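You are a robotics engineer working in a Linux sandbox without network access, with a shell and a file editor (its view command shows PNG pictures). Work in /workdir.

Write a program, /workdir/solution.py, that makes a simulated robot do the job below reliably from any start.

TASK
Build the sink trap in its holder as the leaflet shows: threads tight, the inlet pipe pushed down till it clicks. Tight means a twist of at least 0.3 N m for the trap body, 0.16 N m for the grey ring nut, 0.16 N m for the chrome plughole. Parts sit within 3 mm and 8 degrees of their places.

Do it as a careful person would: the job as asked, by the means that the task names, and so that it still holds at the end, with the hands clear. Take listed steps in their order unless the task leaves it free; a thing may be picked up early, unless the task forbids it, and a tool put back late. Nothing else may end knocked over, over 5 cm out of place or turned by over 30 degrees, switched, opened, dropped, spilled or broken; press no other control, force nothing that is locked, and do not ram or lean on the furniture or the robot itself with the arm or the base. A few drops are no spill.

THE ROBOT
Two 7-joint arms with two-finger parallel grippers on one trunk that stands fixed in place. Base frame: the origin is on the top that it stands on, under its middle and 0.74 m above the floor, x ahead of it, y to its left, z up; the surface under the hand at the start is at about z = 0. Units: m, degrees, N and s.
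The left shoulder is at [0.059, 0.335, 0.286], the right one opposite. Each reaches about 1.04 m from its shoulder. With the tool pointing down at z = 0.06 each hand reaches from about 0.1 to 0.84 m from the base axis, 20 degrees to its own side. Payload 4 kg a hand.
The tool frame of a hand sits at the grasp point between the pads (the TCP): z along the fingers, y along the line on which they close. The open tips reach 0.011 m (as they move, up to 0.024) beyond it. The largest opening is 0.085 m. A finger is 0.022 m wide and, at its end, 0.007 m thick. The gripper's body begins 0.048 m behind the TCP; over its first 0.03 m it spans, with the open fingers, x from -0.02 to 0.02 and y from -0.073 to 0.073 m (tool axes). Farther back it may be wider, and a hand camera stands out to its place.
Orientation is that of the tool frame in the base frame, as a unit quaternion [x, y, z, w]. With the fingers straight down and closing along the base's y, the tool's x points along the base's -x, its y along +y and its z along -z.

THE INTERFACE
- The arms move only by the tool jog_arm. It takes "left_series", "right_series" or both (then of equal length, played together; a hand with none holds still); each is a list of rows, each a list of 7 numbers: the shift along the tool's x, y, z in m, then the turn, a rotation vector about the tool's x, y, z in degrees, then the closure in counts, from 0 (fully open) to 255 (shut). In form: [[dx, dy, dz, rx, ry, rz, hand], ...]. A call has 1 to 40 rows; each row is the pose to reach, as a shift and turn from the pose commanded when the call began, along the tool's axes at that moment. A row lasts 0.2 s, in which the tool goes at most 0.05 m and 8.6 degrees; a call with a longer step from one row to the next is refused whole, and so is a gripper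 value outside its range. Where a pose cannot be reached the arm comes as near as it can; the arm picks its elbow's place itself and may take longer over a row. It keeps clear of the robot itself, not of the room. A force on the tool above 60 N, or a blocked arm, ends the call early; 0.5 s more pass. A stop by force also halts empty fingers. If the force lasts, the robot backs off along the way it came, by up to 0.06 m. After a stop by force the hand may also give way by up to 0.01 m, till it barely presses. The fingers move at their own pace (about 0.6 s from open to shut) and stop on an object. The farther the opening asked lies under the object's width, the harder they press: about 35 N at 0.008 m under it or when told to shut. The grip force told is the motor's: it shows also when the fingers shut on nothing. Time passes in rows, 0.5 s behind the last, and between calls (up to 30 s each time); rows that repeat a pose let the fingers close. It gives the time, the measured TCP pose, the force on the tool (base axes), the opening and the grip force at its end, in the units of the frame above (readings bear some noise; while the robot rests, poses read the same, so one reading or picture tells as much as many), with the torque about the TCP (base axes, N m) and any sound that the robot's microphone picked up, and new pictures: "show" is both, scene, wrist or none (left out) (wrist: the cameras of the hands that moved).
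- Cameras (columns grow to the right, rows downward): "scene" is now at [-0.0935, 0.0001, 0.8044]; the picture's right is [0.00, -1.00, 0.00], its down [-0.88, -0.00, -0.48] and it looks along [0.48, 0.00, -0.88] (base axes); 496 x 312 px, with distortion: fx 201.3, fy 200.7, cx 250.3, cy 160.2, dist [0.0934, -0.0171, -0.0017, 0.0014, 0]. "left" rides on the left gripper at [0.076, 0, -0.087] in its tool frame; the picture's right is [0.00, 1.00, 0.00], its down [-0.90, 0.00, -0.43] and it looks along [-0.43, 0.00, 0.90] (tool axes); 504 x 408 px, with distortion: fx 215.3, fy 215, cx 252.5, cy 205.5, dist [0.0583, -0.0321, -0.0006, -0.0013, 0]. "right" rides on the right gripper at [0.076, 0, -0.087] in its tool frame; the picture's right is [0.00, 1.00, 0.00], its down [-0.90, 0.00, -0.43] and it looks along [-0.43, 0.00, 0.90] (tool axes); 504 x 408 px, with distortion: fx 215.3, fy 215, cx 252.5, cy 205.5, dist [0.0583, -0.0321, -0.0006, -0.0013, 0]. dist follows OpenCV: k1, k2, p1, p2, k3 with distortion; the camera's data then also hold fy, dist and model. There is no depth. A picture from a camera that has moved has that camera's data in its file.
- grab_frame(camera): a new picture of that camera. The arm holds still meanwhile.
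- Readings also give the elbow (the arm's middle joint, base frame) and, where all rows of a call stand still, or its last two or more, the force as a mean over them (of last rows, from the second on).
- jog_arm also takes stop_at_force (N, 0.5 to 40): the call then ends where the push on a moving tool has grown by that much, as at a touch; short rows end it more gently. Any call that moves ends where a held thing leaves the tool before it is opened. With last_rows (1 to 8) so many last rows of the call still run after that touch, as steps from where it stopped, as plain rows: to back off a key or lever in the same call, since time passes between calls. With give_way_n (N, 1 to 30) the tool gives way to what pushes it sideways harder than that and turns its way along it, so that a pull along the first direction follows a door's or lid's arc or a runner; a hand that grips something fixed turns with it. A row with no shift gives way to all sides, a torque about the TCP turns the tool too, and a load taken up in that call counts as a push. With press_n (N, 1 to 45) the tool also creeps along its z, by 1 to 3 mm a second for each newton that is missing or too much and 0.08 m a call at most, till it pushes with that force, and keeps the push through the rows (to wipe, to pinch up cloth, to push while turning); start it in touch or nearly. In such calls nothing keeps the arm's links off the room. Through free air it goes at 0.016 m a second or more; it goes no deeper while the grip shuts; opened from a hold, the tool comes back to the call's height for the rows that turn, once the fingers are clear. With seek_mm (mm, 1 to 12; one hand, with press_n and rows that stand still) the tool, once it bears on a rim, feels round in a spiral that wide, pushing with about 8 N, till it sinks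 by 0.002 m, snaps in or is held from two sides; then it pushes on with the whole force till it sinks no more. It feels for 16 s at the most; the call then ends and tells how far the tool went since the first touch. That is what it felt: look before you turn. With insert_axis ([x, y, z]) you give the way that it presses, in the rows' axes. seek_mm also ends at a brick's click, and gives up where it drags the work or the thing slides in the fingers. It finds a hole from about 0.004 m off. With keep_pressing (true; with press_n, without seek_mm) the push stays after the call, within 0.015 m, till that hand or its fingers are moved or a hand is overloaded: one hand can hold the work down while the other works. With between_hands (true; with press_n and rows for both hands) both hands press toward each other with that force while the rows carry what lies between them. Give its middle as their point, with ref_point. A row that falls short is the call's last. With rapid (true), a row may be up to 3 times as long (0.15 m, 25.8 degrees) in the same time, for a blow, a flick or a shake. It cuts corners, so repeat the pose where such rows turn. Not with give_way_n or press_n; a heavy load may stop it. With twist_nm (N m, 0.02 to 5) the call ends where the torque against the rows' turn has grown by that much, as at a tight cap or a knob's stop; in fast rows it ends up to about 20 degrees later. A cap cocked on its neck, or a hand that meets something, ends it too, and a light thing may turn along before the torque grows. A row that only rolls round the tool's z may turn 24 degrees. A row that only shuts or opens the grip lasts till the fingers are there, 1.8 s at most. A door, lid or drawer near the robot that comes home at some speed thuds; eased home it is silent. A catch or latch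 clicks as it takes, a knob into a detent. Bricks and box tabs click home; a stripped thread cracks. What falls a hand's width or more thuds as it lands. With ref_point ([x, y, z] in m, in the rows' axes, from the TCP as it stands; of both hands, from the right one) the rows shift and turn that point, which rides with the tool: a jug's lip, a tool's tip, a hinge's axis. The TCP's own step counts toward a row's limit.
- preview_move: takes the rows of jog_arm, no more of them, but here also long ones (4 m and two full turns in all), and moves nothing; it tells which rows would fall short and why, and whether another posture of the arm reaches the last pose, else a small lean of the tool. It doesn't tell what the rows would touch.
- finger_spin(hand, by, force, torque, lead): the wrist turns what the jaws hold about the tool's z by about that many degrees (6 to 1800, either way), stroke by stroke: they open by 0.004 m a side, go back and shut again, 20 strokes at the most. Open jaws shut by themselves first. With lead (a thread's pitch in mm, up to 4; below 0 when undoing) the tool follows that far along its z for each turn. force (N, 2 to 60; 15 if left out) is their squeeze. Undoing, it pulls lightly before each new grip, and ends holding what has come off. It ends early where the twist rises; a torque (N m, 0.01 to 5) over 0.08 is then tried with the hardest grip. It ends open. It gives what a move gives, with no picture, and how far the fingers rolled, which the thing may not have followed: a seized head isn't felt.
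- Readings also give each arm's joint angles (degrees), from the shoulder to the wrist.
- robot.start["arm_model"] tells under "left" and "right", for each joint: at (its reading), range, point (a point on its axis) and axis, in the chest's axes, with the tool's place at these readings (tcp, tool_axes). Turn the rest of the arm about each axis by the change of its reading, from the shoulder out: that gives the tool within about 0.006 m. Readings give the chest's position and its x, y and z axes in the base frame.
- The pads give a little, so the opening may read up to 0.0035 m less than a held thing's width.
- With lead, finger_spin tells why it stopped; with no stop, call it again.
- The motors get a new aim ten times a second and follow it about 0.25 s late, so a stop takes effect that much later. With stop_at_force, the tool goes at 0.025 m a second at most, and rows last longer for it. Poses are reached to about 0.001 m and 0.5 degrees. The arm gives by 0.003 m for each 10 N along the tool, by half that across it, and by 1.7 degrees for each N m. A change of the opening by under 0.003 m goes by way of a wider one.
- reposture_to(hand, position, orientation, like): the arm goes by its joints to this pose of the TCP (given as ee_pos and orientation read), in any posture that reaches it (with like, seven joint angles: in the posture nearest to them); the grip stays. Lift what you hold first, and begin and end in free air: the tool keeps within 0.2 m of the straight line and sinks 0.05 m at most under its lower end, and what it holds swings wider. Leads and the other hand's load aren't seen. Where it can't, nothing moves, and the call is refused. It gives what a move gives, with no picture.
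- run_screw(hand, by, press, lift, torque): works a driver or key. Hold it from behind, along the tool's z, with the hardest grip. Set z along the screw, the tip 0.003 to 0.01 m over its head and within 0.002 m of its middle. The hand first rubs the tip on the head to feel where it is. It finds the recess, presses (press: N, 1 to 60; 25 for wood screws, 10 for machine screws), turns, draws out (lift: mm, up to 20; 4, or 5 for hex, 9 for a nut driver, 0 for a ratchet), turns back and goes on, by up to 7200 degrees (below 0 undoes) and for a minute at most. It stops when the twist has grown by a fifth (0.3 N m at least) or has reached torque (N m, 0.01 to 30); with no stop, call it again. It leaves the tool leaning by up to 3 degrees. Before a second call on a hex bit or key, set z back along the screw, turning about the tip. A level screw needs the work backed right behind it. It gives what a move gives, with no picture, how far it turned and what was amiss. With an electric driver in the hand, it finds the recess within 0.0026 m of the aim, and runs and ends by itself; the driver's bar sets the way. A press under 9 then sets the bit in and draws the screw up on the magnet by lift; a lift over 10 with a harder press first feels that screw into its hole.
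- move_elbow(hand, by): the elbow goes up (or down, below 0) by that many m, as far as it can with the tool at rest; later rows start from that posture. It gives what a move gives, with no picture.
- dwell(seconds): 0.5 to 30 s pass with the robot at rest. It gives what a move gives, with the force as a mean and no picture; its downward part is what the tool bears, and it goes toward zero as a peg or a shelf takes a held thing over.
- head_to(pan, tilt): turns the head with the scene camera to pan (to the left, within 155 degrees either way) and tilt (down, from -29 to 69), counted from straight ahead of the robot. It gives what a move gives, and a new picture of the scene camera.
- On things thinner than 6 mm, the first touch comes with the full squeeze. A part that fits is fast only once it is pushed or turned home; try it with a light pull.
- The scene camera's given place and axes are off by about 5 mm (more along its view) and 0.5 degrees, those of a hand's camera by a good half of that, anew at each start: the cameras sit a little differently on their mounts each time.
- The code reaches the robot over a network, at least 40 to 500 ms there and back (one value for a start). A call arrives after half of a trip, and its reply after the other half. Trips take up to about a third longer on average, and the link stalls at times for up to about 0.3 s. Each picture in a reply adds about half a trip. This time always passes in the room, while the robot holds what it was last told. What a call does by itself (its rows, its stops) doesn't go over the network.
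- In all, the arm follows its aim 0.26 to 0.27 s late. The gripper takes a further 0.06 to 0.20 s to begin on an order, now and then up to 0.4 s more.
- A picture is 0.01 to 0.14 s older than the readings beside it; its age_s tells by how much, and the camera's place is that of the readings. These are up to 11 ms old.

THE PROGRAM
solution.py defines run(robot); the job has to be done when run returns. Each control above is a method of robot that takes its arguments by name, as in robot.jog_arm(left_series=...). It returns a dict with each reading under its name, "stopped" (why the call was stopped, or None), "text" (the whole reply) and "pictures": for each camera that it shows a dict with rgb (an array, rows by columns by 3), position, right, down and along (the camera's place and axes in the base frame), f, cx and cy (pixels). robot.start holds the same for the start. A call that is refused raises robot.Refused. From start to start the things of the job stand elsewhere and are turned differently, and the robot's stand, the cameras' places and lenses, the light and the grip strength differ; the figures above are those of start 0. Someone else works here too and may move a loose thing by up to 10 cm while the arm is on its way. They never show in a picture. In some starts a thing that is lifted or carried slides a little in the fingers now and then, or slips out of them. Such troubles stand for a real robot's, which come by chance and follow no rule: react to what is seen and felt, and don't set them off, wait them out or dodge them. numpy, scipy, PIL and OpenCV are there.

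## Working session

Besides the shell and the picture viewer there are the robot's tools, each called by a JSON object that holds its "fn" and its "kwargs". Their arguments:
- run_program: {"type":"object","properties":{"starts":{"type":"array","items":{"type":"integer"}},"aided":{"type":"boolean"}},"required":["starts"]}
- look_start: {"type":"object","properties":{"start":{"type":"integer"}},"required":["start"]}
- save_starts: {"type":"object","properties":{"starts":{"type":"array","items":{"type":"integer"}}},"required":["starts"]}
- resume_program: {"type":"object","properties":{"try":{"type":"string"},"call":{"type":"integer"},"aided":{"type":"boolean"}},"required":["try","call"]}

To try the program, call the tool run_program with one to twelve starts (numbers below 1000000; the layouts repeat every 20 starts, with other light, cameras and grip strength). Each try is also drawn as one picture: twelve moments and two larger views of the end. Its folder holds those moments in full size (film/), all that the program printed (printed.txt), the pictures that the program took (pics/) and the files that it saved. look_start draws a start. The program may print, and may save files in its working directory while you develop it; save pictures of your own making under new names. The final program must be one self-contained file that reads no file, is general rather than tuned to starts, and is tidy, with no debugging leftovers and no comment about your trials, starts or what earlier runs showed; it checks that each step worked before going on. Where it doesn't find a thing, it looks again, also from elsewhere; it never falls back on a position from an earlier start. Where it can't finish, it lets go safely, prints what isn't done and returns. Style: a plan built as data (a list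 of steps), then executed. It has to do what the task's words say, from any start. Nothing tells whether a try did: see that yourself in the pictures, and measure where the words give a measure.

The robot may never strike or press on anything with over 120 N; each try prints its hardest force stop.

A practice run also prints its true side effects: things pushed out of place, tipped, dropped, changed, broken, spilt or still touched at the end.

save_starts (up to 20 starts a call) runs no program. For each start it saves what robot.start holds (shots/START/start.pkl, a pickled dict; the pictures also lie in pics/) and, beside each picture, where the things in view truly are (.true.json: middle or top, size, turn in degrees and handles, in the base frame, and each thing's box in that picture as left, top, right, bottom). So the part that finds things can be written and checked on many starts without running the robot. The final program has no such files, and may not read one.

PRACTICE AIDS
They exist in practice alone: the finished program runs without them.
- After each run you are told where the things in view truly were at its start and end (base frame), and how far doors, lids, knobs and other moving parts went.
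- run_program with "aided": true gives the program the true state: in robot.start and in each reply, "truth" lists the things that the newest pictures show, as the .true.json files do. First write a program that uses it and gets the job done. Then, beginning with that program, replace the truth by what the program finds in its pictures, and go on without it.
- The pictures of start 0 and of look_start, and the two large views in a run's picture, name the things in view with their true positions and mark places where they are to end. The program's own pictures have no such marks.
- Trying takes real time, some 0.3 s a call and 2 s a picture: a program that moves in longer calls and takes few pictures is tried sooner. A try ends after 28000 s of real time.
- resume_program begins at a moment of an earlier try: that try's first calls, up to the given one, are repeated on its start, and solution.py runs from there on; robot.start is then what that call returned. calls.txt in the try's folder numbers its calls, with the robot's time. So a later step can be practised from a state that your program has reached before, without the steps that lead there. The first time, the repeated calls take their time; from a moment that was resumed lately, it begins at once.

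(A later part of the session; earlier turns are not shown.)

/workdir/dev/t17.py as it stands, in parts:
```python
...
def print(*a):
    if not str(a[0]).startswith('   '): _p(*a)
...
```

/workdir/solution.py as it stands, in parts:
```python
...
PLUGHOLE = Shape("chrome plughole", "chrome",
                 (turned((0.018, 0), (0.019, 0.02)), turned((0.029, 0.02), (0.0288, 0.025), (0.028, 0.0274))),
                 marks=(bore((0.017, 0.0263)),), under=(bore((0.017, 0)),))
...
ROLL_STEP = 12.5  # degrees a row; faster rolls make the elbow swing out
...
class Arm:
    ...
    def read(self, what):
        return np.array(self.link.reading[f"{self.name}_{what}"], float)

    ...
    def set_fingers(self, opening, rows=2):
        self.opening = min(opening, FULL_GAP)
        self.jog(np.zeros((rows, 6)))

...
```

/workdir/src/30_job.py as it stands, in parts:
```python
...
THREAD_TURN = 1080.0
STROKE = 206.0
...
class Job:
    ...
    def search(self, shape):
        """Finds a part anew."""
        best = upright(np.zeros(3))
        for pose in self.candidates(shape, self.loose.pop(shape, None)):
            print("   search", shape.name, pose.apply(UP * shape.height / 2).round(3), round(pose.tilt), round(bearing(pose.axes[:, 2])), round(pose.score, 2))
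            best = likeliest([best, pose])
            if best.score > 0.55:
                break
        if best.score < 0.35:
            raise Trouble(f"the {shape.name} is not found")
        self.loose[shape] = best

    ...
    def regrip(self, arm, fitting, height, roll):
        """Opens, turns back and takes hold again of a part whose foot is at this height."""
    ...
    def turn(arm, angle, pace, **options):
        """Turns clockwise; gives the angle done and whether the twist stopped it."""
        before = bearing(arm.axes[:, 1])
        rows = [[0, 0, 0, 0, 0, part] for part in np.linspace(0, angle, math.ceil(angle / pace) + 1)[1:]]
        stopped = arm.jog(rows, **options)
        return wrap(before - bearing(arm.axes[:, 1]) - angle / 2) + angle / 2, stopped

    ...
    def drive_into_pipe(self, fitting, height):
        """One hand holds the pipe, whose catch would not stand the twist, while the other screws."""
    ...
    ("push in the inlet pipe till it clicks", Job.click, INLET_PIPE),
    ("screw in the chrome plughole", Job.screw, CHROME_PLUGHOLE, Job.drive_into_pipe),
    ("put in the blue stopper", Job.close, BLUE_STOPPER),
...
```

```bash
cd /workdir && grep -n "hardest" runs/041_start28/log.txt | head -5 | cut -c1-330; echo; grep -l "hardest" runs/0[3-4]*/log.txt; echo; grep -n -E "^(42[0-9]|4[3-9][0-9]) .* l t" runs/041_start28/log.txt | cut -c1-300 | head -30
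```

```text
547:436 screw/drive_into_pipe/_drive2 l t881.6 p[0.2659, 0.0263, 0.1473] y-88.5 z[  1.5 -57.2] F[0.5, -0.5, 0.1] T[-0.02, -0.04, 0.03] g0.048/20.6 J[-46, 100, -52, 145, -116, 20, 62] the left upper arm leant on something, up to 65 N / hardest press of base, trunk or arm so far: 64 N / stops so far: 1 / stopped in row 2 (left han
548:437 screw/drive_into_pipe/set_fingers l t882.9 p[0.2659, 0.0263, 0.1472] y-88.6 z[  1.4 -57.2] F[-0.1, -0.4, -0.1] T[0.0, -0.03, 0.02] g0.0704/0.0 J[-46, 100, -52, 145, -116, 20, 62] hardest press of base, trunk or arm so far: 64 N / stops so far: 1
549:438 screw/drive_into_pipe/move l t884.1 p[0.266, 0.0344, 0.1466] y-91.3 z[ -1.2 -57.2] F[0.0, -0.8, -0.2] T[0.01, -0.01, -0.01] g0.0704/0.0 J[-50, 102, -57, 143, -108, 11, 52] the left upper arm leant on something, up to 58 N / hardest press of base, trunk or arm so far: 64 N / stops so far: 2 / stopped in row 1 (left hand):
550:439 screw/drive_into_pipe/use/park/travel/rise/move r t885.7 p[0.2672, 0.0199, 0.302] y170.7 z[ 0.2 -0.2] F[0.1, 0.3, -0.7] T[-0.01, 0.01, -0.02] g0.0724/0.0 J[57, 14, -3, 91, 1, 75, -69] hardest press of base, trunk or arm so far: 64 N / stops so far: 2
551:440 screw/drive_into_pipe/use/park/travel/go/move r t891.3 p[0.2491, -0.6206, 0.3589] y-150.2 z[ 0.1 -0.2] F[-0.6, 0.7, 0.5] T[0.01, 0.01, 0.02] g0.0724/0.1 J[-28, 4, 32, 93, -2, 83, 90] hardest press of base, trunk or arm so far: 64 N / stops so far: 2

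runs/033_start20/log.txt
runs/039_start42/log.txt
runs/041_start28/log.txt

540:429 screw/drive_into_pipe/_drive2 l t871.5 p[0.2684, 0.0262, 0.1484] y-99.9 z[ -9.8 -56.4] F[0.3, 0.7, -3.6] T[0.02, -0.03, 0.01] g0.048/20.8 J[-13, 70, -15, 136, -80, 69, 21] 
541:430 screw/drive_into_pipe/_drive2 l t872.5 p[0.2686, 0.0262, 0.1488] y-98.4 z[ -8.4 -56.7] F[-1.2, -0.3, -0.8] T[0.11, 0.12, -0.24] g0.048/20.3 J[-14, 71, -16, 137, -81, 69, 23] 
542:431 screw/drive_into_pipe/_drive2 l t873.5 p[0.2683, 0.0261, 0.1491] y-96.8 z[ -6.7 -56.9] F[1.2, 1.2, -2.3] T[-0.01, -0.15, -0.48] g0.048/21.3 J[-14, 72, -16, 138, -83, 68, 27] 
543:432 screw/drive_into_pipe/_drive2 l t874.5 p[0.2678, 0.026, 0.1491] y-94.5 z[ -4.5 -57.1] F[0.9, -0.1, -2.4] T[0.04, -0.01, -0.38] g0.048/19.9 J[-15, 73, -16, 140, -86, 69, 31] 
544:433 screw/drive_into_pipe/_drive2 l t875.6 p[0.2677, 0.0264, 0.1487] y-92.5 z[ -2.5 -57.2] F[0.5, -0.7, -1.3] T[-0.08, -0.02, -0.33] g0.048/20.8 J[-15, 75, -16, 142, -88, 69, 35] 
545:434 screw/drive_into_pipe/_drive2 l t877.3 p[0.2679, 0.0269, 0.1486] y-90.6 z[ -0.6 -57.3] F[-0.5, -1.0, 0.2] T[-0.09, 0.08, -0.33] g0.048/20.4 J[-16, 76, -15, 144, -90, 70, 38] 
546:435 screw/drive_into_pipe/_drive2 l t879.6 p[0.2681, 0.0268, 0.148] y-88.5 z[  1.5 -57.3] F[-0.7, -0.6, -1.5] T[-0.11, 0.05, -0.32] g0.048/19.8 J[-39, 93, -43, 144, -101, 34, 48] 
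547:436 screw/drive_into_pipe/_drive2 l t881.6 p[0.2659, 0.0263, 0.1473] y-88.5 z[  1.5 -57.2] F[0.5, -0.5, 0.1] T[-0.02, -0.04, 0.03] g0.048/20.6 J[-46, 100, -52, 145, -116, 20, 62] the left upper arm leant on something, up to 65 N / hardest press of base, trunk or arm so far: 64 N / stops so far: 
548:437 screw/drive_into_pipe/set_fingers l t882.9 p[0.2659, 0.0263, 0.1472] y-88.6 z[  1.4 -57.2] F[-0.1, -0.4, -0.1] T[0.0, -0.03, 0.02] g0.0704/0.0 J[-46, 100, -52, 145, -116, 20, 62] hardest press of base, trunk or arm so far: 64 N / stops so far: 1
549:438 screw/drive_into_pipe/move l t884.1 p[0.266, 0.0344, 0.1466] y-91.3 z[ -1.2 -57.2] F[0.0, -0.8, -0.2] T[0.01, -0.01, -0.01] g0.0704/0.0 J[-50, 102, -57, 143, -108, 11, 52] the left upper arm leant on something, up to 58 N / hardest press of base, trunk or arm so far: 64 N / stops so far: 2 /
553:442 screw/drive_into_pipe/move l t895.5 p[0.2891, 0.102, 0.2988] y-105.0 z[-13.4 -50.2] F[0.1, 0.0, -0.4] T[0.03, -0.02, -0.01] g0.0704/0.0 J[-53, 82, -113, 127, -146, -46, 38] hardest press of base, trunk or arm so far: 64 N / stops so far: 2
554:443 screw/drive_into_pipe/travel/go/move l t899.1 p[0.2715, 0.0181, 0.3009] y173.5 z[-0.1  0.1] F[-0.5, -0.8, -0.2] T[0.0, 0.01, -0.03] g0.0704/0.0 J[7, 52, -107, 95, -130, -100, 75] hardest press of base, trunk or arm so far: 64 N / stops so far: 2
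555:444 screw/height_left/inspect/move l t900.6 p[0.2649, 0.0211, 0.2141] y173.6 z[-0.1  0. ] F[-0.9, 0.5, 0.0] T[0.01, 0.01, 0.02] g0.0853/0.1 J[7, 58, -102, 106, -124, -91, 69] hardest press of base, trunk or arm so far: 64 N / stops so far: 2
557:446 screw/height_left/inspect/swing l t904.7 p[0.2689, 0.0188, 0.2177] y73.5 z[-0.3 -0.2] F[-0.3, -0.3, -0.5] T[0.0, -0.03, 0.0] g0.0853/0.0 J[14, 73, -118, 106, -115, -110, 158] hardest press of base, trunk or arm so far: 64 N / stops so far: 2
561:448 close/set_in/pick/take/approach/travel/rise/move l t907.9 p[0.2658, 0.0204, 0.2997] y73.5 z[-0.  -0.2] F[-0.5, 0.0, 0.5] T[0.0, -0.01, 0.01] g0.0853/0.1 J[12, 61, -117, 96, -124, -110, 166] hardest press of base, trunk or arm so far: 64 N / stops so far: 2
562:449 close/set_in/pick/take/approach/travel/go/move l t911.9 p[0.1689, -0.2951, 0.299] y-170.2 z[-14.4  -2.6] F[-0.1, -0.1, -1.0] T[-0.01, 0.01, 0.01] g0.0853/0.0 J[61, 60, -70, 28, -136, -104, 77] hardest press of base, trunk or arm so far: 64 N / stops so far: 2
565:452 close/set_in/pick/take/move l t914.4 p[0.1613, -0.2901, 0.0778] y-170.0 z[-14.7  -2.4] F[-0.4, -0.2, -0.2] T[0.0, 0.0, 0.01] g0.0337/0.1 J[51, 73, -68, 58, -131, -76, 69] hardest press of base, trunk or arm so far: 64 N / stops so far: 2
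568:454 close/set_in/pick/take/settle/move l t915.7 p[0.1644, -0.2935, 0.0783] y-170.0 z[-14.7  -2.4] F[-0.1, -0.8, 0.6] T[0.01, 0.0, 0.0] g0.0337/0.0 J[51, 73, -68, 57, -131, -76, 69] hardest press of base, trunk or arm so far: 64 N / stops so far: 2
569:455 close/set_in/pick/take/settle/move l t916.7 p[0.1653, -0.2933, 0.0784] y-170.0 z[-14.7  -2.4] F[0.0, 0.1, 0.7] T[-0.01, -0.02, 0.01] g0.0337/0.1 J[51, 73, -68, 57, -131, -77, 70] hardest press of base, trunk or arm so far: 64 N / stops so far: 2
570:456 close/set_in/pick/take/move l t918.9 p[0.1654, -0.2926, 0.0422] y-170.0 z[-14.7  -2.4] F[-0.8, 0.4, 0.4] T[0.06, -0.01, 0.01] g0.0337/0.1 J[51, 76, -67, 58, -129, -73, 69] hardest press of base, trunk or arm so far: 64 N / stops so far: 2
573:458 close/set_in/pick/take/settle/move l t920.2 p[0.1653, -0.2925, 0.0423] y-170.0 z[-14.7  -2.4] F[-0.3, 0.2, -0.2] T[0.01, -0.02, 0.0] g0.0337/0.1 J[51, 76, -67, 58, -129, -73, 69] hardest press of base, trunk or arm so far: 64 N / stops so far: 2
574:459 close/set_in/pick/take/set_fingers l t921.8 p[0.1654, -0.2925, 0.0423] y-170.0 z[-14.7  -2.4] F[-0.9, 0.2, -0.2] T[-0.04, 0.04, -0.02] g0.0135/20.2 J[51, 76, -67, 58, -129, -73, 69] hardest press of base, trunk or arm so far: 64 N / stops so far: 2
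577:461 close/set_in/put_aside/carry/glide l t931.8 p[0.3128, -0.175, 0.0581] y169.8 z[-14.5   2.4] F[0.3, -0.5, -0.3] T[0.03, 0.01, -0.01] g0.0135/21.3 J[32, 74, -70, 65, -128, -82, 100] hardest press of base, trunk or arm so far: 64 N / stops so far: 2
578:462 close/set_in/put_aside/move l t935.4 p[0.3116, -0.1765, 0.0424] y170.1 z[-14.5   2.4] F[-0.1, -0.7, 0.4] T[0.02, 0.01, -0.04] g0.0135/21.0 J[33, 75, -70, 65, -127, -81, 100] hardest press of base, trunk or arm so far: 64 N / stops so far: 2 / stopped in row 15 (left hand): the force on the t
579:463 close/set_in/put_aside/release/set_fingers l t937.0 p[0.3115, -0.1765, 0.0423] y169.9 z[-14.5   2.5] F[0.5, 0.7, 0.3] T[0.02, -0.01, -0.04] g0.0277/0.1 J[33, 75, -70, 65, -127, -81, 100] hardest press of base, trunk or arm so far: 64 N / stops so far: 2
580:464 close/set_in/pick/search/candidates/<lambda>/look_round/rise/move l t939.4 p[0.3114, -0.1774, 0.2999] y170.0 z[-14.5   2.4] F[-0.7, -0.3, -0.3] T[0.04, 0.01, 0.01] g0.0277/0.0 J[40, 59, -76, 39, -136, -110, 106] hardest press of base, trunk or arm so far: 64 N / stops so far: 2
581:465 close/set_in/pick/search/candidates/<lambda>/look_round/travel/go/move l t942.6 p[0.3067, -0.1754, 0.3002] y87.9 z[0.1 4.9] F[0.2, 0.3, 0.2] T[0.03, -0.03, -0.01] g0.0847/0.0 J[43, 63, -97, 48, -107, -117, 176] left hand out of reach, approached as far as the arm can: row 12 (row 12: joint 6
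583:467 close/set_in/pick/search/candidates/<lambda>/look_round/travel/go/move l t946.4 p[0.3047, -0.1752, 0.2998] y-174.3 z[0.2 0. ] F[0.1, 0.4, 0.6] T[0.0, -0.03, 0.01] g0.0847/0.0 J[39, 52, -74, 56, -130, -100, 82] hardest press of base, trunk or arm so far: 64 N / stops so far: 2
586:469 close/set_in/pick/search/candidates/look_closely/travel/go/move l t949.7 p[0.3151, -0.1741, 0.2985] y-180.0 z[0.2 0. ] F[0.7, 0.0, 0.7] T[-0.03, -0.01, 0.02] g0.0847/0.1 J[38, 52, -75, 55, -129, -100, 88] hardest press of base, trunk or arm so far: 64 N / stops so far: 2
587:470 close/set_in/pick/search/candidates/look_closely/glide l t954.1 p[0.3151, -0.176, 0.1058] y-180.0 z[0.2 0. ] F[-0.8, 0.0, 0.2] T[-0.01, 0.01, 0.03] g0.0847/0.0 J[34, 64, -69, 75, -121, -78, 79] hardest press of base, trunk or arm so far: 64 N / stops so far: 2
```

```bash
cd /workdir && for s in 32 33; do echo == $s; awk '/done: push in the inlet/{f=1} f' runs/041_start$s/log.txt | grep -E "^##|left the|heard|out of reach" | grep -v -E "twist|stroke" | sed -E 's/ t[0-9.]+ p.*J\[[^]]*\]//; s/chrome plughole/PH/' | cut -c1-150 | paste -sd'|' | tr -s ' '; done
```

```text
== 32
## done: push in the inlet pipe till it clicks|## sight PH 0.69|## sight PH 0.67|277 screw/set_in/offer/carry/glide r stopped in row 15 (right hand): the held thing left the tool; the commanded pose is now the measured one|## dropped PH|## fallen PH [(array([ 0.55, -0.35, 0.02]), 63, 0.27), (array([ 0.5 , -0.1 , 0.02]), 63, 0.16), (array([ 0.4 , -0.33, 0.02]), 63, 0.55)]|## anyhow PH [(0, 0.0), (63, 0.51), (180, 0.0)] [(61, 0.54), (61, 0.55), (61, 0.52), (61, 0.53), (61, 0.54), (61, 0.52)]|## search PH [ 0.405 -0.346 0.023] 61 -83 0.55|## anyhow PH [(0, 0.0), (63, 0.23), (180, 0.0)] [(66, 0.19), (67, 0.19)]|## search PH [ 0.535 -0.351 0.023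] 63 -176 0.23|## fallen PH [(array([ 0.4 , -0.34, 0.02]), 63, 0.6), (array([-0.08, -0.15, 0.02]), 63, 0.11), (array([0.58, 0.44, 0.02]), 63, 0.26), (array([0.3|## anyhow PH [(0, 0.0), (63, 0.22), (180, 0.15)] []|## search PH [0.363 0.446 0.023] 63 -82 0.22|## anyhow PH [(0, 0.0), (63, 0.13), (180, 0.0)] [(65, 0.08), (106, 0.04)]|## search PH [0.581 0.419 0.023] 63 13 0.13|## fallen PH [(array([-0.05, 0.45, 0.02]), 63, 0.12), (array([ 0.41, -0.35, 0.02]), 63, 0.62), (array([-0.05, -0.52, 0.02]), 63, 0.05), (array(|## anyhow PH [(0, 0.0), (63, 0.16), (180, 0.0)] [(64, 0.14), (64, 0.15)]|## search PH [0.558 0.359 0.023] 63 177 0.16|## anyhow PH [(0, 0.0), (63, 0.11), (180, 0.0)] []|## search PH [ 0.041 -0.602 0.023] 63 91 0.11|## sight PH 0.12|## fallen PH [(array([ 0.41, -0.35, 0.02]), 63, 0.5)]|## anyhow PH [(0, 0.0), (63, 0.58), (180, 0.14)] [(61, 0.54), (61, 0.54), (178, 0.09), (61, 0.54), (61, 0.54), (43, 0.09), (42, 0.09)]|## search PH [ 0.407 -0.365 0.023] 63 -83 0.58|## sight PH 0.58|## sight PH 0.67|## aside PH [ 0.375 -0.391 0.029] 120 -63 -106|## fallen PH [(array([ 0.38, -0.4 , 0. ]), 0, 0.87), (array([ 0.55, -0.34, 0.02]), 63, 0.26)]|## anyhow PH [(0, 0.66), (63, 0.32), (180, 0.18)] [(2, 0.63), (2, 0.63), (3, 0.63), (3, 0.63), (176, 0.48), (177, 0.48), (3, 0.6), (2, 0.63), (3, 0|## search PH [ 0.382 -0.401 0.014] 0 0 0.66|## sight PH 0.72|## sight PH 0.68|## inhand PH [ 0. 0.3 -0.3] [0.1 0.8 0. ] 0.82 |## seat PH 0 0.2|## seen PH [ 0.3 -0.4 0.6] 1.4 -0.0 0.81|## seen PH [-0.9 0.3 2.7] 2.7 -0.1 0.77|## seen PH [0. 0.5 0.8] 2.1 -0.1 0.79|## done: screw in the PH|## sight blue stopper 0.86|## sight blue stopper 0.77|## inhand blue stopper [ 0.2 0.4 -0.4] [ 0. 0.2 -0. ] 0.95 |## seat blue stopper 0 0.1|## seen blue stopper [ 0.2 -0.5 -0.3] 0.7 -0.0 0.99|## done: put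 in the blue stopper
== 33
## done: push in the inlet pipe till it clicks|## sight PH 0.51|## fallen PH [(array([ 0.44, -0.1 , 0. ]), 0, 0.69), (array([ 0.53, -0.18, 0.02]), 63, 0.2), (array([ 0.55, -0.13, 0.02]), 63, 0.15), (array([0|## anyhow PH [(0, 0.5), (63, 0.39), (180, 0.0)] [(2, 0.45), (2, 0.46), (65, 0.41), (7, 0.4), (2, 0.46), (2, 0.45), (2, 0.45), (2, 0.45), (163, 0.26|## search PH [ 0.443 -0.101 0.014] 0 0 0.5|## anyhow PH [(0, 0.0), (63, 0.2), (180, 0.0)] [(65, 0.17), (65, 0.16)]|## search PH [0.542 0.085 0.023] 63 178 0.2|## fallen PH [(array([ 0.44, -0.1 , 0. ]), 0, 0.59), (array([ 0.53, -0.27, 0.02]), 63, 0.19), (array([0.57, 0.31, 0.02]), 63, 0.15), (array([0.5|## anyhow PH [(0, 0.0), (63, 0.15), (180, 0.0)] []|## search PH [0.584 0.415 0.023] 63 11 0.15|## anyhow PH [(0, 0.0), (63, 0.05), (180, 0.0)] []|## search PH [-0.08 -0.23 0.023] 63 1 0.05|## fallen PH [(array([ 0.44, -0.1 , 0. ]), 0, 0.66), (array([-0.05, 0.45, 0.02]), 63, 0.12), (array([-0.08, -0.51, 0.02]), 63, 0.04), (array([|## anyhow PH [(0, 0.0), (63, 0.17), (180, 0.0)] [(101, 0.22), (101, 0.21)]|## search PH [0.545 0.368 0.029] 101 180 0.22|## sight PH 0.71|## sight PH 0.57|## inhand PH [0.3 0.4 0.6] [-0.8 0.7 0. ] 0.83 |## seat PH 0 0.6|## seen PH [-0.4 -0.1 0.4] 1.9 0.2 0.79|## seen PH [0.5 0.4 3.5] 1.7 -0.0 0.79|## seen PH [-0.3 0.7 0.2] 2.6 -0.0 0.77|## done: screw in the PH|## sight blue stopper 0.89|## sight blue stopper 0.79|## inhand blue stopper [ 0.2 0.1 -0.5] [ 1. 0.4 -0. ] 0.92 |## seat blue stopper 0 -0.1|## seen blue stopper [-0.5 0.6 -0.4] 0.7 -0.0 1.0|## done: put in the blue stopper
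```

```bash
cd /workdir && grep -n "def find_fallen" -A42 src/10_vision.py; grep -h -E "^##\s+(search|fallen)" runs/03[4-9]*/log.txt runs/04*/log.txt | python3 -c "
import sys,re
last=''
for l in sys.stdin:
    if 'fallen' in l:
        sc=re.findall(r', (\d\.\d+)\)',l); print(); print('F',l.split()[2:4][-1][:8] if not l.split()[3].startswith('[') else l.split()[2],sc[:3],end=' -> ')
    else: print(l.split()[-1],end=' ')
" | sort | awk '{printf "%s ;", $0} END{print ""}' | sed "s/'//g" | cut -c1-7000
```

```text
314:def find_fallen(shape, views, area, obstacles):
315-    """Places between the obstacles where a part may have come to rest in any way, the likeliest first."""
316-    places = [place for place in likely_places(shape, views, area, 0.0, 20)
317-              if clearance(place[None] + UP * 0.03, obstacles) > 0]
318-    poses = [likeliest(fit_fallen(shape, place, views, [(0, 0), (15, 0)] + TOPPLED[shape])) for place in places[:6]]
319-    print("   fallen", shape.name, [(pose.foot.round(2), round(pose.tilt), round(pose.score, 2)) for pose in poses])
320-    poses.sort(key=lambda pose: -pose.score)
321-    return [at_height(pose.apply(UP * shape.pivot), 0) for pose in poses if pose.score > 0.15]
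322-
323-
324-def far_wall_excess(pose, view):
325-    """How much thicker than expected the upright seal's far wall looks beside its near wall."""
326-    points, normals, marks = outline(SEAL, pose, view)
327-    offsets = find_edges(view, view.project(pose.apply(points)), normals, 1.5)[0] * view.pixel_size(pose.foot)
328-    away = (pose.apply(points) - pose.foot) @ heading(bearing(pose.foot - view.origin)) / SEAL.radius
329-    edges = [(side, offsets[(marks == inner) & (side * away > 0.55)]) for side in (1, -1) for inner in (False, True)]
330-    return sum(side * np.median(edge) for side, edge in edges if len(edge))
331-
332-
333-def fit_anyhow(shape, place, views):
334-    """The best pose of a part near a place; it may stand, lie or, less likely, lean on something."""
335-    ways = [(0, 0)] + TOPPLED[shape]
336-    resting = fit_fallen(shape, place, views, ways)
337-    propped = [(abs(tilt - 20), spin) for tilt, spin in ways] + [(20, spin) for spin in range(90, shape.period, 90)]
338-    leaning = []
339-    for pose in resting + fit_fallen(shape, place, views, propped):
340-        for _ in range(2):
341-            if pose.score > 0.1:
342-                pose = rated(shape, fit_freely(shape, pose, views, LEANING), views)
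343-                if pose.apply(shape.points)[:, 2].min() > -0.003:
344-                    leaning.append(replace(pose, score=pose.score - 0.05))
345-    print("   anyhow", shape.name, *([(round(pose.tilt), round(pose.score, 2)) for pose in poses] for poses in (resting, leaning)))
346-    best = likeliest(resting + leaning)
347-    if shape is SEAL and best.score and best.tilt < 25 and np.mean([far_wall_excess(best, view) for view in views]) < -0.0005:
348-        return replace(best.nudged(np.r_[np.zeros(3), math.pi * best.axes[:, 0]], shape.height / 2), score=best.score)
349-    return best
350-
351-
352-def find_things(shapes, views, area=WORK_AREA, taken=(), count=8):
353-    """Shares out the free places that show something among the things sought, the best matches first."""
354-    matches = [(shape, fit_resting(shape, upright(place), views, 0.008, shape.period / 2))
355-               for shape in shapes for level in ((0.010, 0.0) if shape is RING else (0.0,))
356-               for place in likely_places(shape, views, area, level, count)]
 ;F body [0.0, 0.0, 0.0] ->  ;F body [0.0, 0.0, 0.0] -> 0.0  ;F body [0.1, 0.0, 0.0] -> 0.0  ;F body [0.21, 0.77, 0.76] -> 0.75  ;F body [0.31, 0.0, 0.0] ->  ;F body [0.32, 0.0, 0.0] -> 0.0  ;F body [0.32, 0.73, 0.0] -> 0.77  ;F body [0.35, 0.77, 0.0] -> 0.74  ;F body [0.39, 0.0, 0.19] -> 0.36 0.0  ;F body [0.39, 0.39, 0.0] -> 0.72  ;F body [0.61, 0.32, 0.0] -> 0.76  ;F body [0.65, 0.0, 0.0] -> 0.71  ;F body [0.65, 0.0, 0.0] -> 0.73  ;F body [0.66, 0.0, 0.0] -> 0.65  ;F body [0.67, 0.0, 0.29] -> 0.74  ;F body [0.68, 0.0, 0.0] -> 0.7  ;F body [0.69, 0.0, 0.0] -> 0.73  ;F body [0.69, 0.0, 0.15] -> 0.71  ;F body [0.69, 0.0, 0.35] -> 0.74  ;F body [0.69, 0.0] -> 0.73  ;F body [0.69, 0.17, 0.0] -> 0.72  ;F body [0.7, 0.0, 0.36] ->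 0.71  ;F body [0.76, 0.23, 0.24] -> 0.79  ;F bottom [0.17, 0.49, 0.18] -> 0.0 0.19  ;F bottom [0.2, 0.25, 0.23] -> 0.8  ;F bottom [0.22, 0.0, 0.0] -> 0.0  ;F bottom [0.23, 0.0, 0.55] -> 0.7  ;F bottom [0.26, 0.21, 0.0] -> 0.0 0.0  ;F bottom [0.33, 0.7, 0.11] -> 0.75  ;F bottom [0.33, 0.71, 0.09] -> 0.74  ;F bottom [0.33, 0.72, 0.08] -> 0.73  ;F bottom [0.34, 0.71, 0.08] -> 0.74  ;F bottom [0.35, 0.7, 0.1] -> 0.75  ;F bottom [0.35, 0.72, 0.1] -> 0.73  ;F bottom [0.36, 0.71, 0.0] -> 0.73  ;F bottom [0.38, 0.0, 0.0] -> 0.0 0.0  ;F bottom [0.41, 0.0, 0.0] -> 0.47  ;F bottom [0.44, 0.17, 0.22] -> 0.0 0.0  ;F bottom [0.46, 0.21, 0.5] -> 0.28 0.61  ;F bottom [0.49, 0.2, 0.2] -> 0.0 0.16  ;F bottom [0.49, 0.56, 0.25] -> 0.47  ;F bottom [0.49] -> 0.64  ;F bottom [0.54, 0.34, 0.17] -> 0.59  ;F bottom [0.54] -> 0.71  ;F bottom [0.56] -> 0.77  ;F bottom [0.6] -> 0.75  ;F bottom [0.6] -> 0.81  ;F bottom [0.61, 0.0] -> 0.76  ;F bottom [0.62, 0.0, 0.0] -> 0.0  ;F bottom [0.62] -> 0.75  ;F bottom [0.62] -> 0.8  ;F bottom [0.64] -> 0.7  ;F bottom [0.67, 0.0] -> 0.68  ;F bottom [0.67, 0.35, 0.2] -> 0.73  ;F bottom [0.68, 0.0] -> 0.67  ;F bottom [0.69] -> 0.71  ;F bottom [0.71, 0.31, 0.21] -> 0.71  ;F bottom [0.72, 0.0, 0.0] -> 0.66  ;F bottom [0.72, 0.0, 0.0] -> 0.69  ;F bottom [0.72, 0.0, 0.0] -> 0.8  ;F bottom [0.72, 0.0] -> 0.77  ;F bottom [0.74] -> 0.79  ;F bottom [0.74] -> 0.79  ;F bottom [0.76, 0.22, 0.2] -> 0.78  ;F bottom [0.76, 0.25, 0.2] -> 0.74  ;F bottom [0.76, 0.3, 0.0] -> 0.78  ;F bottom [0.76] -> 0.76  ;F bottom [0.77, 0.37, 0.12] -> 0.85  ;F pipe [0.0, 0.0, 0.0] ->  ;F pipe [0.0, 0.0, 0.67] -> 0.0  ;F pipe [0.0, 0.17, 0.14] -> 0.16  ;F pipe [0.0, 0.18, 0.0] -> 0.0  ;F pipe [0.0, 0.7, 0.0] -> 0.64  ;F pipe [0.0, 0.74, 0.0] -> 0.68  ;F pipe [0.14, 0.71, 0.15] -> 0.69  ;F pipe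 [0.21, 0.0, 0.0] -> 0.77  ;F pipe [0.23, 0.81, 0.23] -> 0.77  ;F pipe [0.26, 0.0, 0.76] -> 0.66  ;F pipe [0.26, 0.29, 0.13] -> 0.64  ;F pipe [0.28, 0.0, 0.0] -> 0.74  ;F pipe [0.39, 0.62, 0.0] -> 0.73  ;F pipe [0.56, 0.0, 0.0] -> 0.0  ;F pipe [0.63, 0.0, 0.0] -> 0.45  ;F pipe [0.64, 0.0, 0.19] -> 0.67  ;F pipe [0.71, 0.0, 0.0] -> 0.69  ;F pipe [0.72, 0.0, 0.0] -> 0.65  ;F pipe [0.72, 0.0, 0.0] -> 0.71  ;F pipe [0.73, 0.0, 0.0] -> 0.71  ;F pipe [0.74, 0.11, 0.15] -> 0.69  ;F pipe [0.75, 0.0, 0.0] -> 0.62  ;F pipe [0.76, 0.0, 0.0] -> 0.73  ;F pipe [0.76, 0.0, 0.0] -> 0.8  ;F pipe [0.77, 0.0] -> 0.73  ;F pipe [0.78, 0.0, 0.0] -> 0.7  ;F pipe [0.79, 0.0] -> 0.71  ;F pipe [0.81, 0.13, 0.0] -> 0.72  ;F pipe [0.81, 0.2, 0.14] -> 0.76  ;F pipe [0.82, 0.0, 0.21] -> 0.75  ;F pipe [0.82, 0.12, 0.0] -> 0.73  ;F pipe [0.83, 0.13, 0.0] -> 0.78  ;F pipe [0.84, 0.0] -> 0.81  ;F pipe [0.85, 0.14, 0.19] -> 0.76  ;F pipe [0.86, 0.1, 0.27] -> 0.8  ;F plughole [0.07, 0.0, 0.0] ->  ;F plughole [0.12, 0.62, 0.05] -> 0.16 0.11  ;F plughole [0.17, 0.15, 0.0] -> 0.0 0.12  ;F plughole [0.18, 0.33, 0.19] -> 0.59  ;F plughole [0.23, 0.54, 0.14] -> 0.57  ;F plughole [0.27, 0.16, 0.55] -> 0.55 0.23  ;F plughole [0.27, 0.2] -> 0.27 0.0  ;F plughole [0.42] -> 0.57  ;F plughole [0.48] -> 0.61  ;F plughole [0.5] -> 0.58  ;F plughole [0.53, 0.7, 0.21] -> 0.72  ;F plughole [0.58, 0.11, 0.1] -> 0.2  ;F plughole [0.59, 0.19, 0.15] -> 0.15 0.05  ;F plughole [0.6, 0.11, 0.26] -> 0.22 0.13  ;F plughole [0.64, 0.16, 0.18] -> 0.2 0.2  ;F plughole [0.66, 0.12, 0.04] -> 0.22  ;F plughole [0.69, 0.2, 0.15] -> 0.5 0.2  ;F plughole [0.7, 0.68, 0.02] -> 0.58  ;F plughole [0.71, 0.17, 0.16] -> 0.49 0.16  ;F plughole [0.72, 0.16, 0.18] -> 0.67  ;F plughole [0.72, 0.22, 0.16] -> 0.71  ;F plughole [0.74, 0.32, 0.02] -> 0.64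  ;F plughole [0.76, 0.11, 0.12] -> 0.66  ;F plughole [0.76, 0.13] -> 0.61  ;F plughole [0.77, 0.19, 0.18] -> 0.7  ;F plughole [0.79, 0.12, 0.08] -> 0.63  ;F plughole [0.8, 0.2, 0.29] -> 0.72  ;F plughole [0.8, 0.22, 0.13] -> 0.63  ;F plughole [0.8] -> 0.75  ;F plughole [0.81, 0.19, 0.21] -> 0.79  ;F plughole [0.82] -> 0.66  ;F plughole [0.84, 0.12] -> 0.72  ;F plughole [0.85] -> 0.63  ;F plughole [0.87, 0.1, 0.13] -> 0.72  ;F plughole [0.87, 0.26] -> 0.66  ;F plughole [0.88, 0.19, 0.11] -> 0.73  ;F plughole [0.88, 0.2, 0.1] -> 0.73  ;F plughole [0.88, 0.21] -> 0.7  ;F plughole [0.88, 0.29, 0.05] -> 0.78  ;F plughole [0.9, 0.12] -> 0.66  ;F ring [0.37, 0.37, 0.3] -> 0.63  ;F ring [0.54] -> 0.7  ;F ring [0.55, 0.0] -> 0.69  ;F ring [0.55, 0.18, 0.17] -> 0.67  ;F ring [0.55, 0.2, 0.0] -> 0.66  ;F ring [0.56, 0.24, 0.01] -> 0.64  ;F ring [0.56] -> 0.68  ;F ring [0.58, 0.19] -> 0.64  ;F ring [0.6, 0.28, 0.0] -> 0.59  ;F ring [0.61] -> 0.63  ;F ring [0.62, 0.23, 0.0] -> 0.72  ;F ring [0.62, 0.24, 0.18] -> 0.68  ;F ring [0.62] -> 0.79  ;F ring [0.63, 0.0, 0.17] -> 0.62  ;F ring [0.63, 0.0] -> 0.64  ;F ring [0.64, 0.0, 0.18] -> 0.7  ;F ring [0.66, 0.26, 0.22] -> 0.58  ;F ring [0.66, 0.27, 0.2] -> 0.61  ;F ring [0.67, 0.14, 0.17] -> 0.64  ;F ring [0.67, 0.28, 0.21] -> 0.62  ;F ring [0.67, 0.29, 0.21] -> 0.6  ;F ring [0.67, 0.31, 0.21] -> 0.63  ;F ring [0.67, 0.33, 0.21] -> 0.61  ;F ring [0.67] -> 0.74  ;F ring [0.68, 0.26, 0.21] -> 0.61  ;F ring [0.69, 0.28, 0.21] -> 0.61  ;F ring [0.72] -> 0.62  ;F ring [0.76] -> 0.63  ;F ring [0.77] -> 0.62  ;F ring [0.79, 0.0] -> 0.63  ;F seal [0.17, 0.12, 0.7] -> 0.98  ;F seal [0.17, 0.29, 0.25] -> 0.94  ;F seal [0.19, 0.58] -> 0.85  ;F seal [0.2, 0.21, 0.2] -> 0.86  ;F seal [0.23, 0.55] -> 0.93  ;F seal [0.28, 0.24, 0.77] -> 0.94  ;F seal [0.29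, 0.23, 0.71] -> 0.96  ;F seal [0.3, 0.26, 0.73] -> 0.95  ;F seal [0.3, 0.27, 0.72] -> 0.97  ;F seal [0.31, 0.28, 0.61] -> 0.98  ;F seal [0.56] -> 0.94  ;F seal [0.58] -> 0.93  ;F seal [0.59] -> 0.91  ;F seal [0.66] -> 0.98  ;F seal [0.71, 0.0] -> 0.97  ;F seal [0.72, 0.31, 0.23] -> 0.97  ;F seal [0.72] -> 0.85  ;F seal [0.72] -> 0.87  ;F seal [0.73, 0.26, 0.26] -> 0.97  ;F seal [0.76] -> 0.95  ;F seal [0.76] -> 0.97  ;F seal [0.77] -> 0.97  ;F seal [0.79] -> 0.94  ;F seal [0.79] -> 0.95  ;F seal [0.79] -> 0.95  ;F sealing [0.79] -> 0.73  ;F sealing [0.81] -> 0.98  ;F sealing [0.88, 0.0] -> 0.92  ;F stopper [0.69] -> 0.83  ;F stopper [0.69] -> 0.87  ;F stopper [0.71] -> 0.83  ;F stopper [0.72] -> 0.88  ;F stopper [0.73] -> 0.85  ;F stopper [0.74] -> 0.87  ;F stopper [0.74] -> 0.87  ;F stopper [0.74] -> 0.88  ;F stopper [0.75, 0.0] -> 0.89  ;F 
```

```bash
cd /workdir && python3 - <<'EOF'
p='src/30_job.py'; s=open(p).read()
s=s.replace("            if best.score > 0.55:\n","            if best.score > (0.45 if shape is PLUGHOLE else 0.55):  # chrome shows fainter edges\n")
open(p,'w').write(s)
EOF
cat > dev/x8.py <<'EOF'

# ---- experiment: the plughole is first screwed in without holding the pipe, till the catch pops
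CUT = set()
def _first(job, fitting, height):
    if not CUT:
        CUT.add(1); arm = job.worker; turned = 0
        for _ in range(8):
            job.regrip(arm, fitting, np.interp(turned, (0, THREAD_TURN), (fitting.seat, fitting.home)), STROKE / 2)
            turned += job.turn(arm, STROKE if turned < 900 else 60, ROLL_STEP if turned < 900 else 4, press_n=5, twist_nm=0.25)[0]
            if not job.link.latched: break
        arm.set_fingers(fitting.width + 0.014)
        height = fitting.home
    Job.drive_into_pipe(job, fitting, height)
PLAN = [tuple(_first if x is Job.drive_into_pipe else x for x in step) for step in PLAN]
EOF
cat src/*.py dev/x8.py dev/wrap.py > solution.py && python3 -m py_compile solution.py
```

```text
(no output)
```

{"fn": "run_program", "kwargs": {"starts": [21,22,23,24,25], "aided": true}}

```text
start 21: the program ran to its end; ended at 782 s after 396 calls; force stops 0; side effects: none; picture: runs/042_start21/film.png
truly, at the start (base frame, m): trap bottom middle [0.351, 0.223, 0.026], turned -49.0 degrees; black sealing ring middle [0.265, 0.072, 0.012], turned -108.0 degrees; red seal middle [0.474, 0.116, 0.006], turned -98.0 degrees; blue stopper middle [0.248, -0.192, 0.014], turned -118.0 degrees; trap body middle [0.159, 0.05, 0.036], turned 106.0 degrees; grey ring nut middle [0.196, -0.072, 0.009], turned 122.0 degrees; inlet pipe middle [0.322, -0.177, 0.036], turned 168.0 degrees; chrome plughole middle [0.473, -0.135, 0.014], turned -149.0 degrees; trap leaflet middle [0.631, -0.05, 0.133], turned -91.0 degrees; cross handle middle [0.368, 0.54, 0.142], turned -90.0 degrees; red scrap tray middle [0.298, 0.36, 0.009], turned -90.0 degrees; brass tap head middle [0.368, 0.54, 0.111], turned -90.0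 degrees; tap leaflet middle [0.631, 0.52, 0.133], turned -90.0 degrees; seal rest middle [0.265, 0.072, 0.005], turned -108.0 degrees
truly, at the end (base frame, m): trap bottom middle [0.368, -0.03, 0.032], turned -90.0 degrees; blue stopper middle [0.368, -0.03, 0.176], turned -88.0 degrees; trap body middle [0.368, -0.045, 0.085], turned -89.0 degrees; grey ring nut middle [0.368, -0.03, 0.123], turned 154.0 degrees; inlet pipe middle [0.368, -0.03, 0.123], turned -165.0 degrees; chrome plughole middle [0.368, -0.03, 0.157], turned -156.0 degrees; cross handle middle [0.368, 0.54, 0.142], turned -90.0 degrees; brass tap head middle [0.368, 0.54, 0.111], turned -90.0 degrees; dark peg middle [0.258, -0.618, 0.065], turned -90.0 degrees; pale dowel middle [0.208, -0.618, 0.049], turned -90.0 degrees; pale dowel middle [0.258, -0.568, 0.049], turned -90.0 degrees; pale dowel middle [0.208, -0.568, 0.049], turned -90.0 degrees; pale dowel middle [0.158, -0.618, 0.049], turned -90.0 degrees; pale dowel middle [0.158, -0.568, 0.049], turned -90.0 degrees; dowel block middle [0.208, -0.593, 0.013], turned -90.0 degrees; rack foot middle [0.31, -0.685, 0.02], turned -90.0 degrees

start 22: the program ran to its end; ended at 979 s after 405 calls; force stops 0; side effects: none; picture: runs/042_start22/film.png
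truly, at the start (base frame, m): trap bottom middle [0.24, -0.005, 0.026], turned -61.0 degrees; black sealing ring middle [0.307, 0.116, 0.012], turned -113.0 degrees; red seal middle [0.251, 0.25, 0.006], turned 127.0 degrees; blue stopper middle [0.169, -0.222, 0.014], turned -20.0 degrees; trap body middle [0.462, 0.202, 0.036], turned 130.0 degrees; grey ring nut middle [0.437, 0.079, 0.009], turned -72.0 degrees; inlet pipe middle [0.421, -0.195, 0.036], turned 72.0 degrees; chrome plughole middle [0.306, -0.138, 0.014], turned 151.0 degrees; cross handle middle [0.368, 0.54, 0.142], turned -90.0 degrees; trap leaflet middle [0.631, -0.044, 0.133], turned -90.0 degrees; brass tap head middle [0.368, 0.54, 0.111], turned -90.0 degrees; red scrap tray middle [0.298, 0.36, 0.009], turned -90.0 degrees; tap leaflet middle [0.631, 0.52, 0.133], turned -90.0 degrees; seal rest middle [0.307, 0.116, 0.005], turned -113.0 degrees
truly, at the end (base frame, m): trap bottom middle [0.368, -0.029, 0.032], turned -30.0 degrees; blue stopper middle [0.369, -0.029, 0.176], turned 1.0 degrees; trap body middle [0.369, -0.044, 0.085], turned -88.0 degrees; grey ring nut middle [0.368, -0.029, 0.123], turned -27.0 degrees; inlet pipe middle [0.368, -0.029, 0.123], turned 106.0 degrees; chrome plughole middle [0.368, -0.029, 0.157], turned -126.0 degrees; cross handle middle [0.368, 0.54, 0.142], turned -90.0 degrees; brass tap head middle [0.368, 0.54, 0.111], turned -90.0 degrees; dark peg middle [0.258, -0.618, 0.065], turned -90.0 degrees; pale dowel middle [0.208, -0.618, 0.049], turned -90.0 degrees; pale dowel middle [0.258, -0.568, 0.049], turned -90.0 degrees; pale dowel middle [0.208, -0.568, 0.049], turned -90.0 degrees; pale dowel middle [0.158, -0.618, 0.049], turned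 -90.0 degrees; pale dowel middle [0.158, -0.568, 0.049], turned -90.0 degrees; dowel block middle [0.208, -0.593, 0.013], turned -90.0 degrees; rack foot middle [0.31, -0.685, 0.02], turned -90.0 degrees

start 23: the program ran to its end; ended at 1121 s after 512 calls; force stops 0; side effects: none; picture: runs/042_start23/film.png
truly, at the start (base frame, m): trap bottom middle [0.255, -0.258, 0.026], turned -80.0 degrees; black sealing ring middle [0.32, 0.018, 0.012], turned -119.0 degrees; red seal middle [0.373, 0.117, 0.006], turned 158.0 degrees; blue stopper middle [0.258, -0.129, 0.014], turned 97.0 degrees; trap body middle [0.134, 0.027, 0.036], turned -127.0 degrees; grey ring nut middle [0.369, -0.367, 0.009], turned 171.0 degrees; inlet pipe middle [0.409, -0.253, 0.036], turned -49.0 degrees; chrome plughole middle [0.451, 0.001, 0.014], turned 89.0 degrees; trap leaflet middle [0.628, -0.214, 0.133], turned -90.0 degrees; seal rest middle [0.32, 0.018, 0.005], turned -119.0 degrees; tap leaflet middle [0.632, 0.42, 0.133], turned -90.0 degrees; red scrap tray middle [0.298, 0.26, 0.009], turned -90.0 degrees; cross handle middle [0.368, 0.44, 0.142], turned -90.0 degrees; brass tap head middle [0.368, 0.44, 0.111], turned -90.0 degrees; pale dowel middle [0.258, -0.668, 0.049], turned -90.0 degrees
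truly, at the end (base frame, m): trap bottom middle [0.368, -0.13, 0.032], turned -88.0 degrees; blue stopper middle [0.369, -0.13, 0.176], turned 107.0 degrees; trap body middle [0.369, -0.144, 0.085], turned -89.0 degrees; grey ring nut middle [0.368, -0.13, 0.123], turned -156.0 degrees; inlet pipe middle [0.368, -0.13, 0.123], turned -8.0 degrees; chrome plughole middle [0.368, -0.13, 0.157], turned 91.0 degrees; cross handle middle [0.368, 0.44, 0.142], turned -90.0 degrees; dark peg middle [0.258, -0.718, 0.065], turned -90.0 degrees; pale dowel middle [0.258, -0.668, 0.049], turned -90.0 degrees; pale dowel middle [0.208, -0.668, 0.049], turned -90.0 degrees; pale dowel middle [0.158, -0.668, 0.049], turned -90.0 degrees; pale dowel middle [0.208, -0.718, 0.049], turned -90.0 degrees; brass tap head middle [0.368, 0.44, 0.111], turned -90.0 degrees; pale dowel middle [0.158, -0.718, 0.049], turned -90.0 degrees; dowel block middle [0.208, -0.693, 0.013], turned -90.0 degrees; rack foot middle [0.31, -0.785, 0.02], turned -90.0 degrees

start 24: the program ran to its end; ended at 1032 s after 437 calls; force stops 0; side effects: none; picture: runs/042_start24/film.png
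truly, at the start (base frame, m): trap bottom middle [0.267, -0.034, 0.026], turned 48.0 degrees; black sealing ring middle [0.277, 0.11, 0.012], turned -108.0 degrees; red seal middle [0.221, 0.262, 0.006], turned 129.0 degrees; blue stopper middle [0.3, -0.292, 0.014], turned -20.0 degrees; trap body middle [0.394, 0.122, 0.036], turned 164.0 degrees; grey ring nut middle [0.429, -0.16, 0.009], turned 34.0 degrees; inlet pipe middle [0.418, -0.256, 0.036], turned -48.0 degrees; chrome plughole middle [0.174, 0.048, 0.014], turned 79.0 degrees; trap leaflet middle [0.627, -0.051, 0.133], turned -90.0 degrees; cross handle middle [0.368, 0.54, 0.142], turned -90.0 degrees; red scrap tray middle [0.298, 0.36, 0.009], turned -90.0 degrees; seal rest middle [0.277, 0.11, 0.005], turned -108.0 degrees; tap leaflet middle [0.631, 0.52, 0.133], turned -90.0 degrees; brass tap head middle [0.368, 0.54, 0.111], turned -90.0 degrees
truly, at the end (base frame, m): trap bottom middle [0.368, -0.03, 0.032], turned 31.0 degrees; black sealing ring middle [0.367, -0.03, 0.046], turned -147.0 degrees; blue stopper middle [0.368, -0.03, 0.176], turned 19.0 degrees; trap body middle [0.369, -0.044, 0.085], turned -87.0 degrees; grey ring nut middle [0.368, -0.03, 0.123], turned 13.0 degrees; inlet pipe middle [0.368, -0.03, 0.123], turned -4.0 degrees; chrome plughole middle [0.368, -0.03, 0.157], turned 63.0 degrees; cross handle middle [0.368, 0.54, 0.142], turned -90.0 degrees; brass tap head middle [0.368, 0.54, 0.111], turned -90.0 degrees; dark peg middle [0.258, -0.618, 0.065], turned -90.0 degrees; pale dowel middle [0.208, -0.618, 0.049], turned -90.0 degrees; pale dowel middle [0.258, -0.568, 0.049], turned -90.0 degrees; pale dowel middle [0.208, -0.568, 0.049], turned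 -90.0 degrees; pale dowel middle [0.158, -0.618, 0.049], turned -90.0 degrees; pale dowel middle [0.158, -0.568, 0.049], turned -90.0 degrees; dowel block middle [0.208, -0.593, 0.013], turned -90.0 degrees

start 25: the program ran to its end; ended at 914 s after 461 calls; force stops 0; side effects: none; picture: runs/042_start25/film.png
truly, at the start (base frame, m): trap bottom middle [0.231, -0.194, 0.026], turned 131.0 degrees; black sealing ring middle [0.333, 0.064, 0.012], turned -57.0 degrees; red seal middle [0.18, -0.027, 0.006], turned -55.0 degrees; blue stopper middle [0.388, -0.328, 0.014], turned 23.0 degrees; trap body middle [0.455, 0.193, 0.036], turned -77.0 degrees; grey ring nut middle [0.472, -0.053, 0.009], turned 127.0 degrees; inlet pipe middle [0.383, -0.212, 0.036], turned -19.0 degrees; chrome plughole middle [0.349, -0.456, 0.014], turned -111.0 degrees; seal rest middle [0.333, 0.064, 0.005], turned -57.0 degrees; trap leaflet middle [0.632, -0.14, 0.133], turned -91.0 degrees; red scrap tray middle [0.298, 0.26, 0.009], turned -90.0 degrees; pale dowel middle [0.258, -0.668, 0.049], turned -90.0 degrees; cross handle middle [0.368, 0.44, 0.142], turned -90.0 degrees; brass tap head middle [0.368, 0.44, 0.111], turned -90.0 degrees; pale dowel middle [0.208, -0.668, 0.049], turned -90.0 degrees; dark peg middle [0.258, -0.718, 0.065], turned -90.0 degrees
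truly, at the end (base frame, m): trap bottom middle [0.368, -0.129, 0.032], turned 150.0 degrees; blue stopper middle [0.368, -0.13, 0.176], turned 42.0 degrees; trap body middle [0.368, -0.144, 0.085], turned -89.0 degrees; grey ring nut middle [0.368, -0.129, 0.123], turned 124.0 degrees; inlet pipe middle [0.368, -0.129, 0.123], turned -26.0 degrees; chrome plughole middle [0.368, -0.129, 0.157], turned -59.0 degrees; cross handle middle [0.368, 0.44, 0.142], turned -90.0 degrees; dark peg middle [0.258, -0.718, 0.065], turned -90.0 degrees; pale dowel middle [0.258, -0.668, 0.049], turned -90.0 degrees; pale dowel middle [0.208, -0.668, 0.049], turned -90.0 degrees; pale dowel middle [0.158, -0.668, 0.049], turned -90.0 degrees; pale dowel middle [0.208, -0.718, 0.049], turned -90.0 degrees; brass tap head middle [0.368, 0.44, 0.111], turned -90.0 degrees; pale dowel middle [0.158, -0.718, 0.049], turned -90.0 degrees; dowel block middle [0.208, -0.693, 0.013], turned -90.0 degrees; rack foot middle [0.31, -0.785, 0.02], turned -90.0 degrees
```

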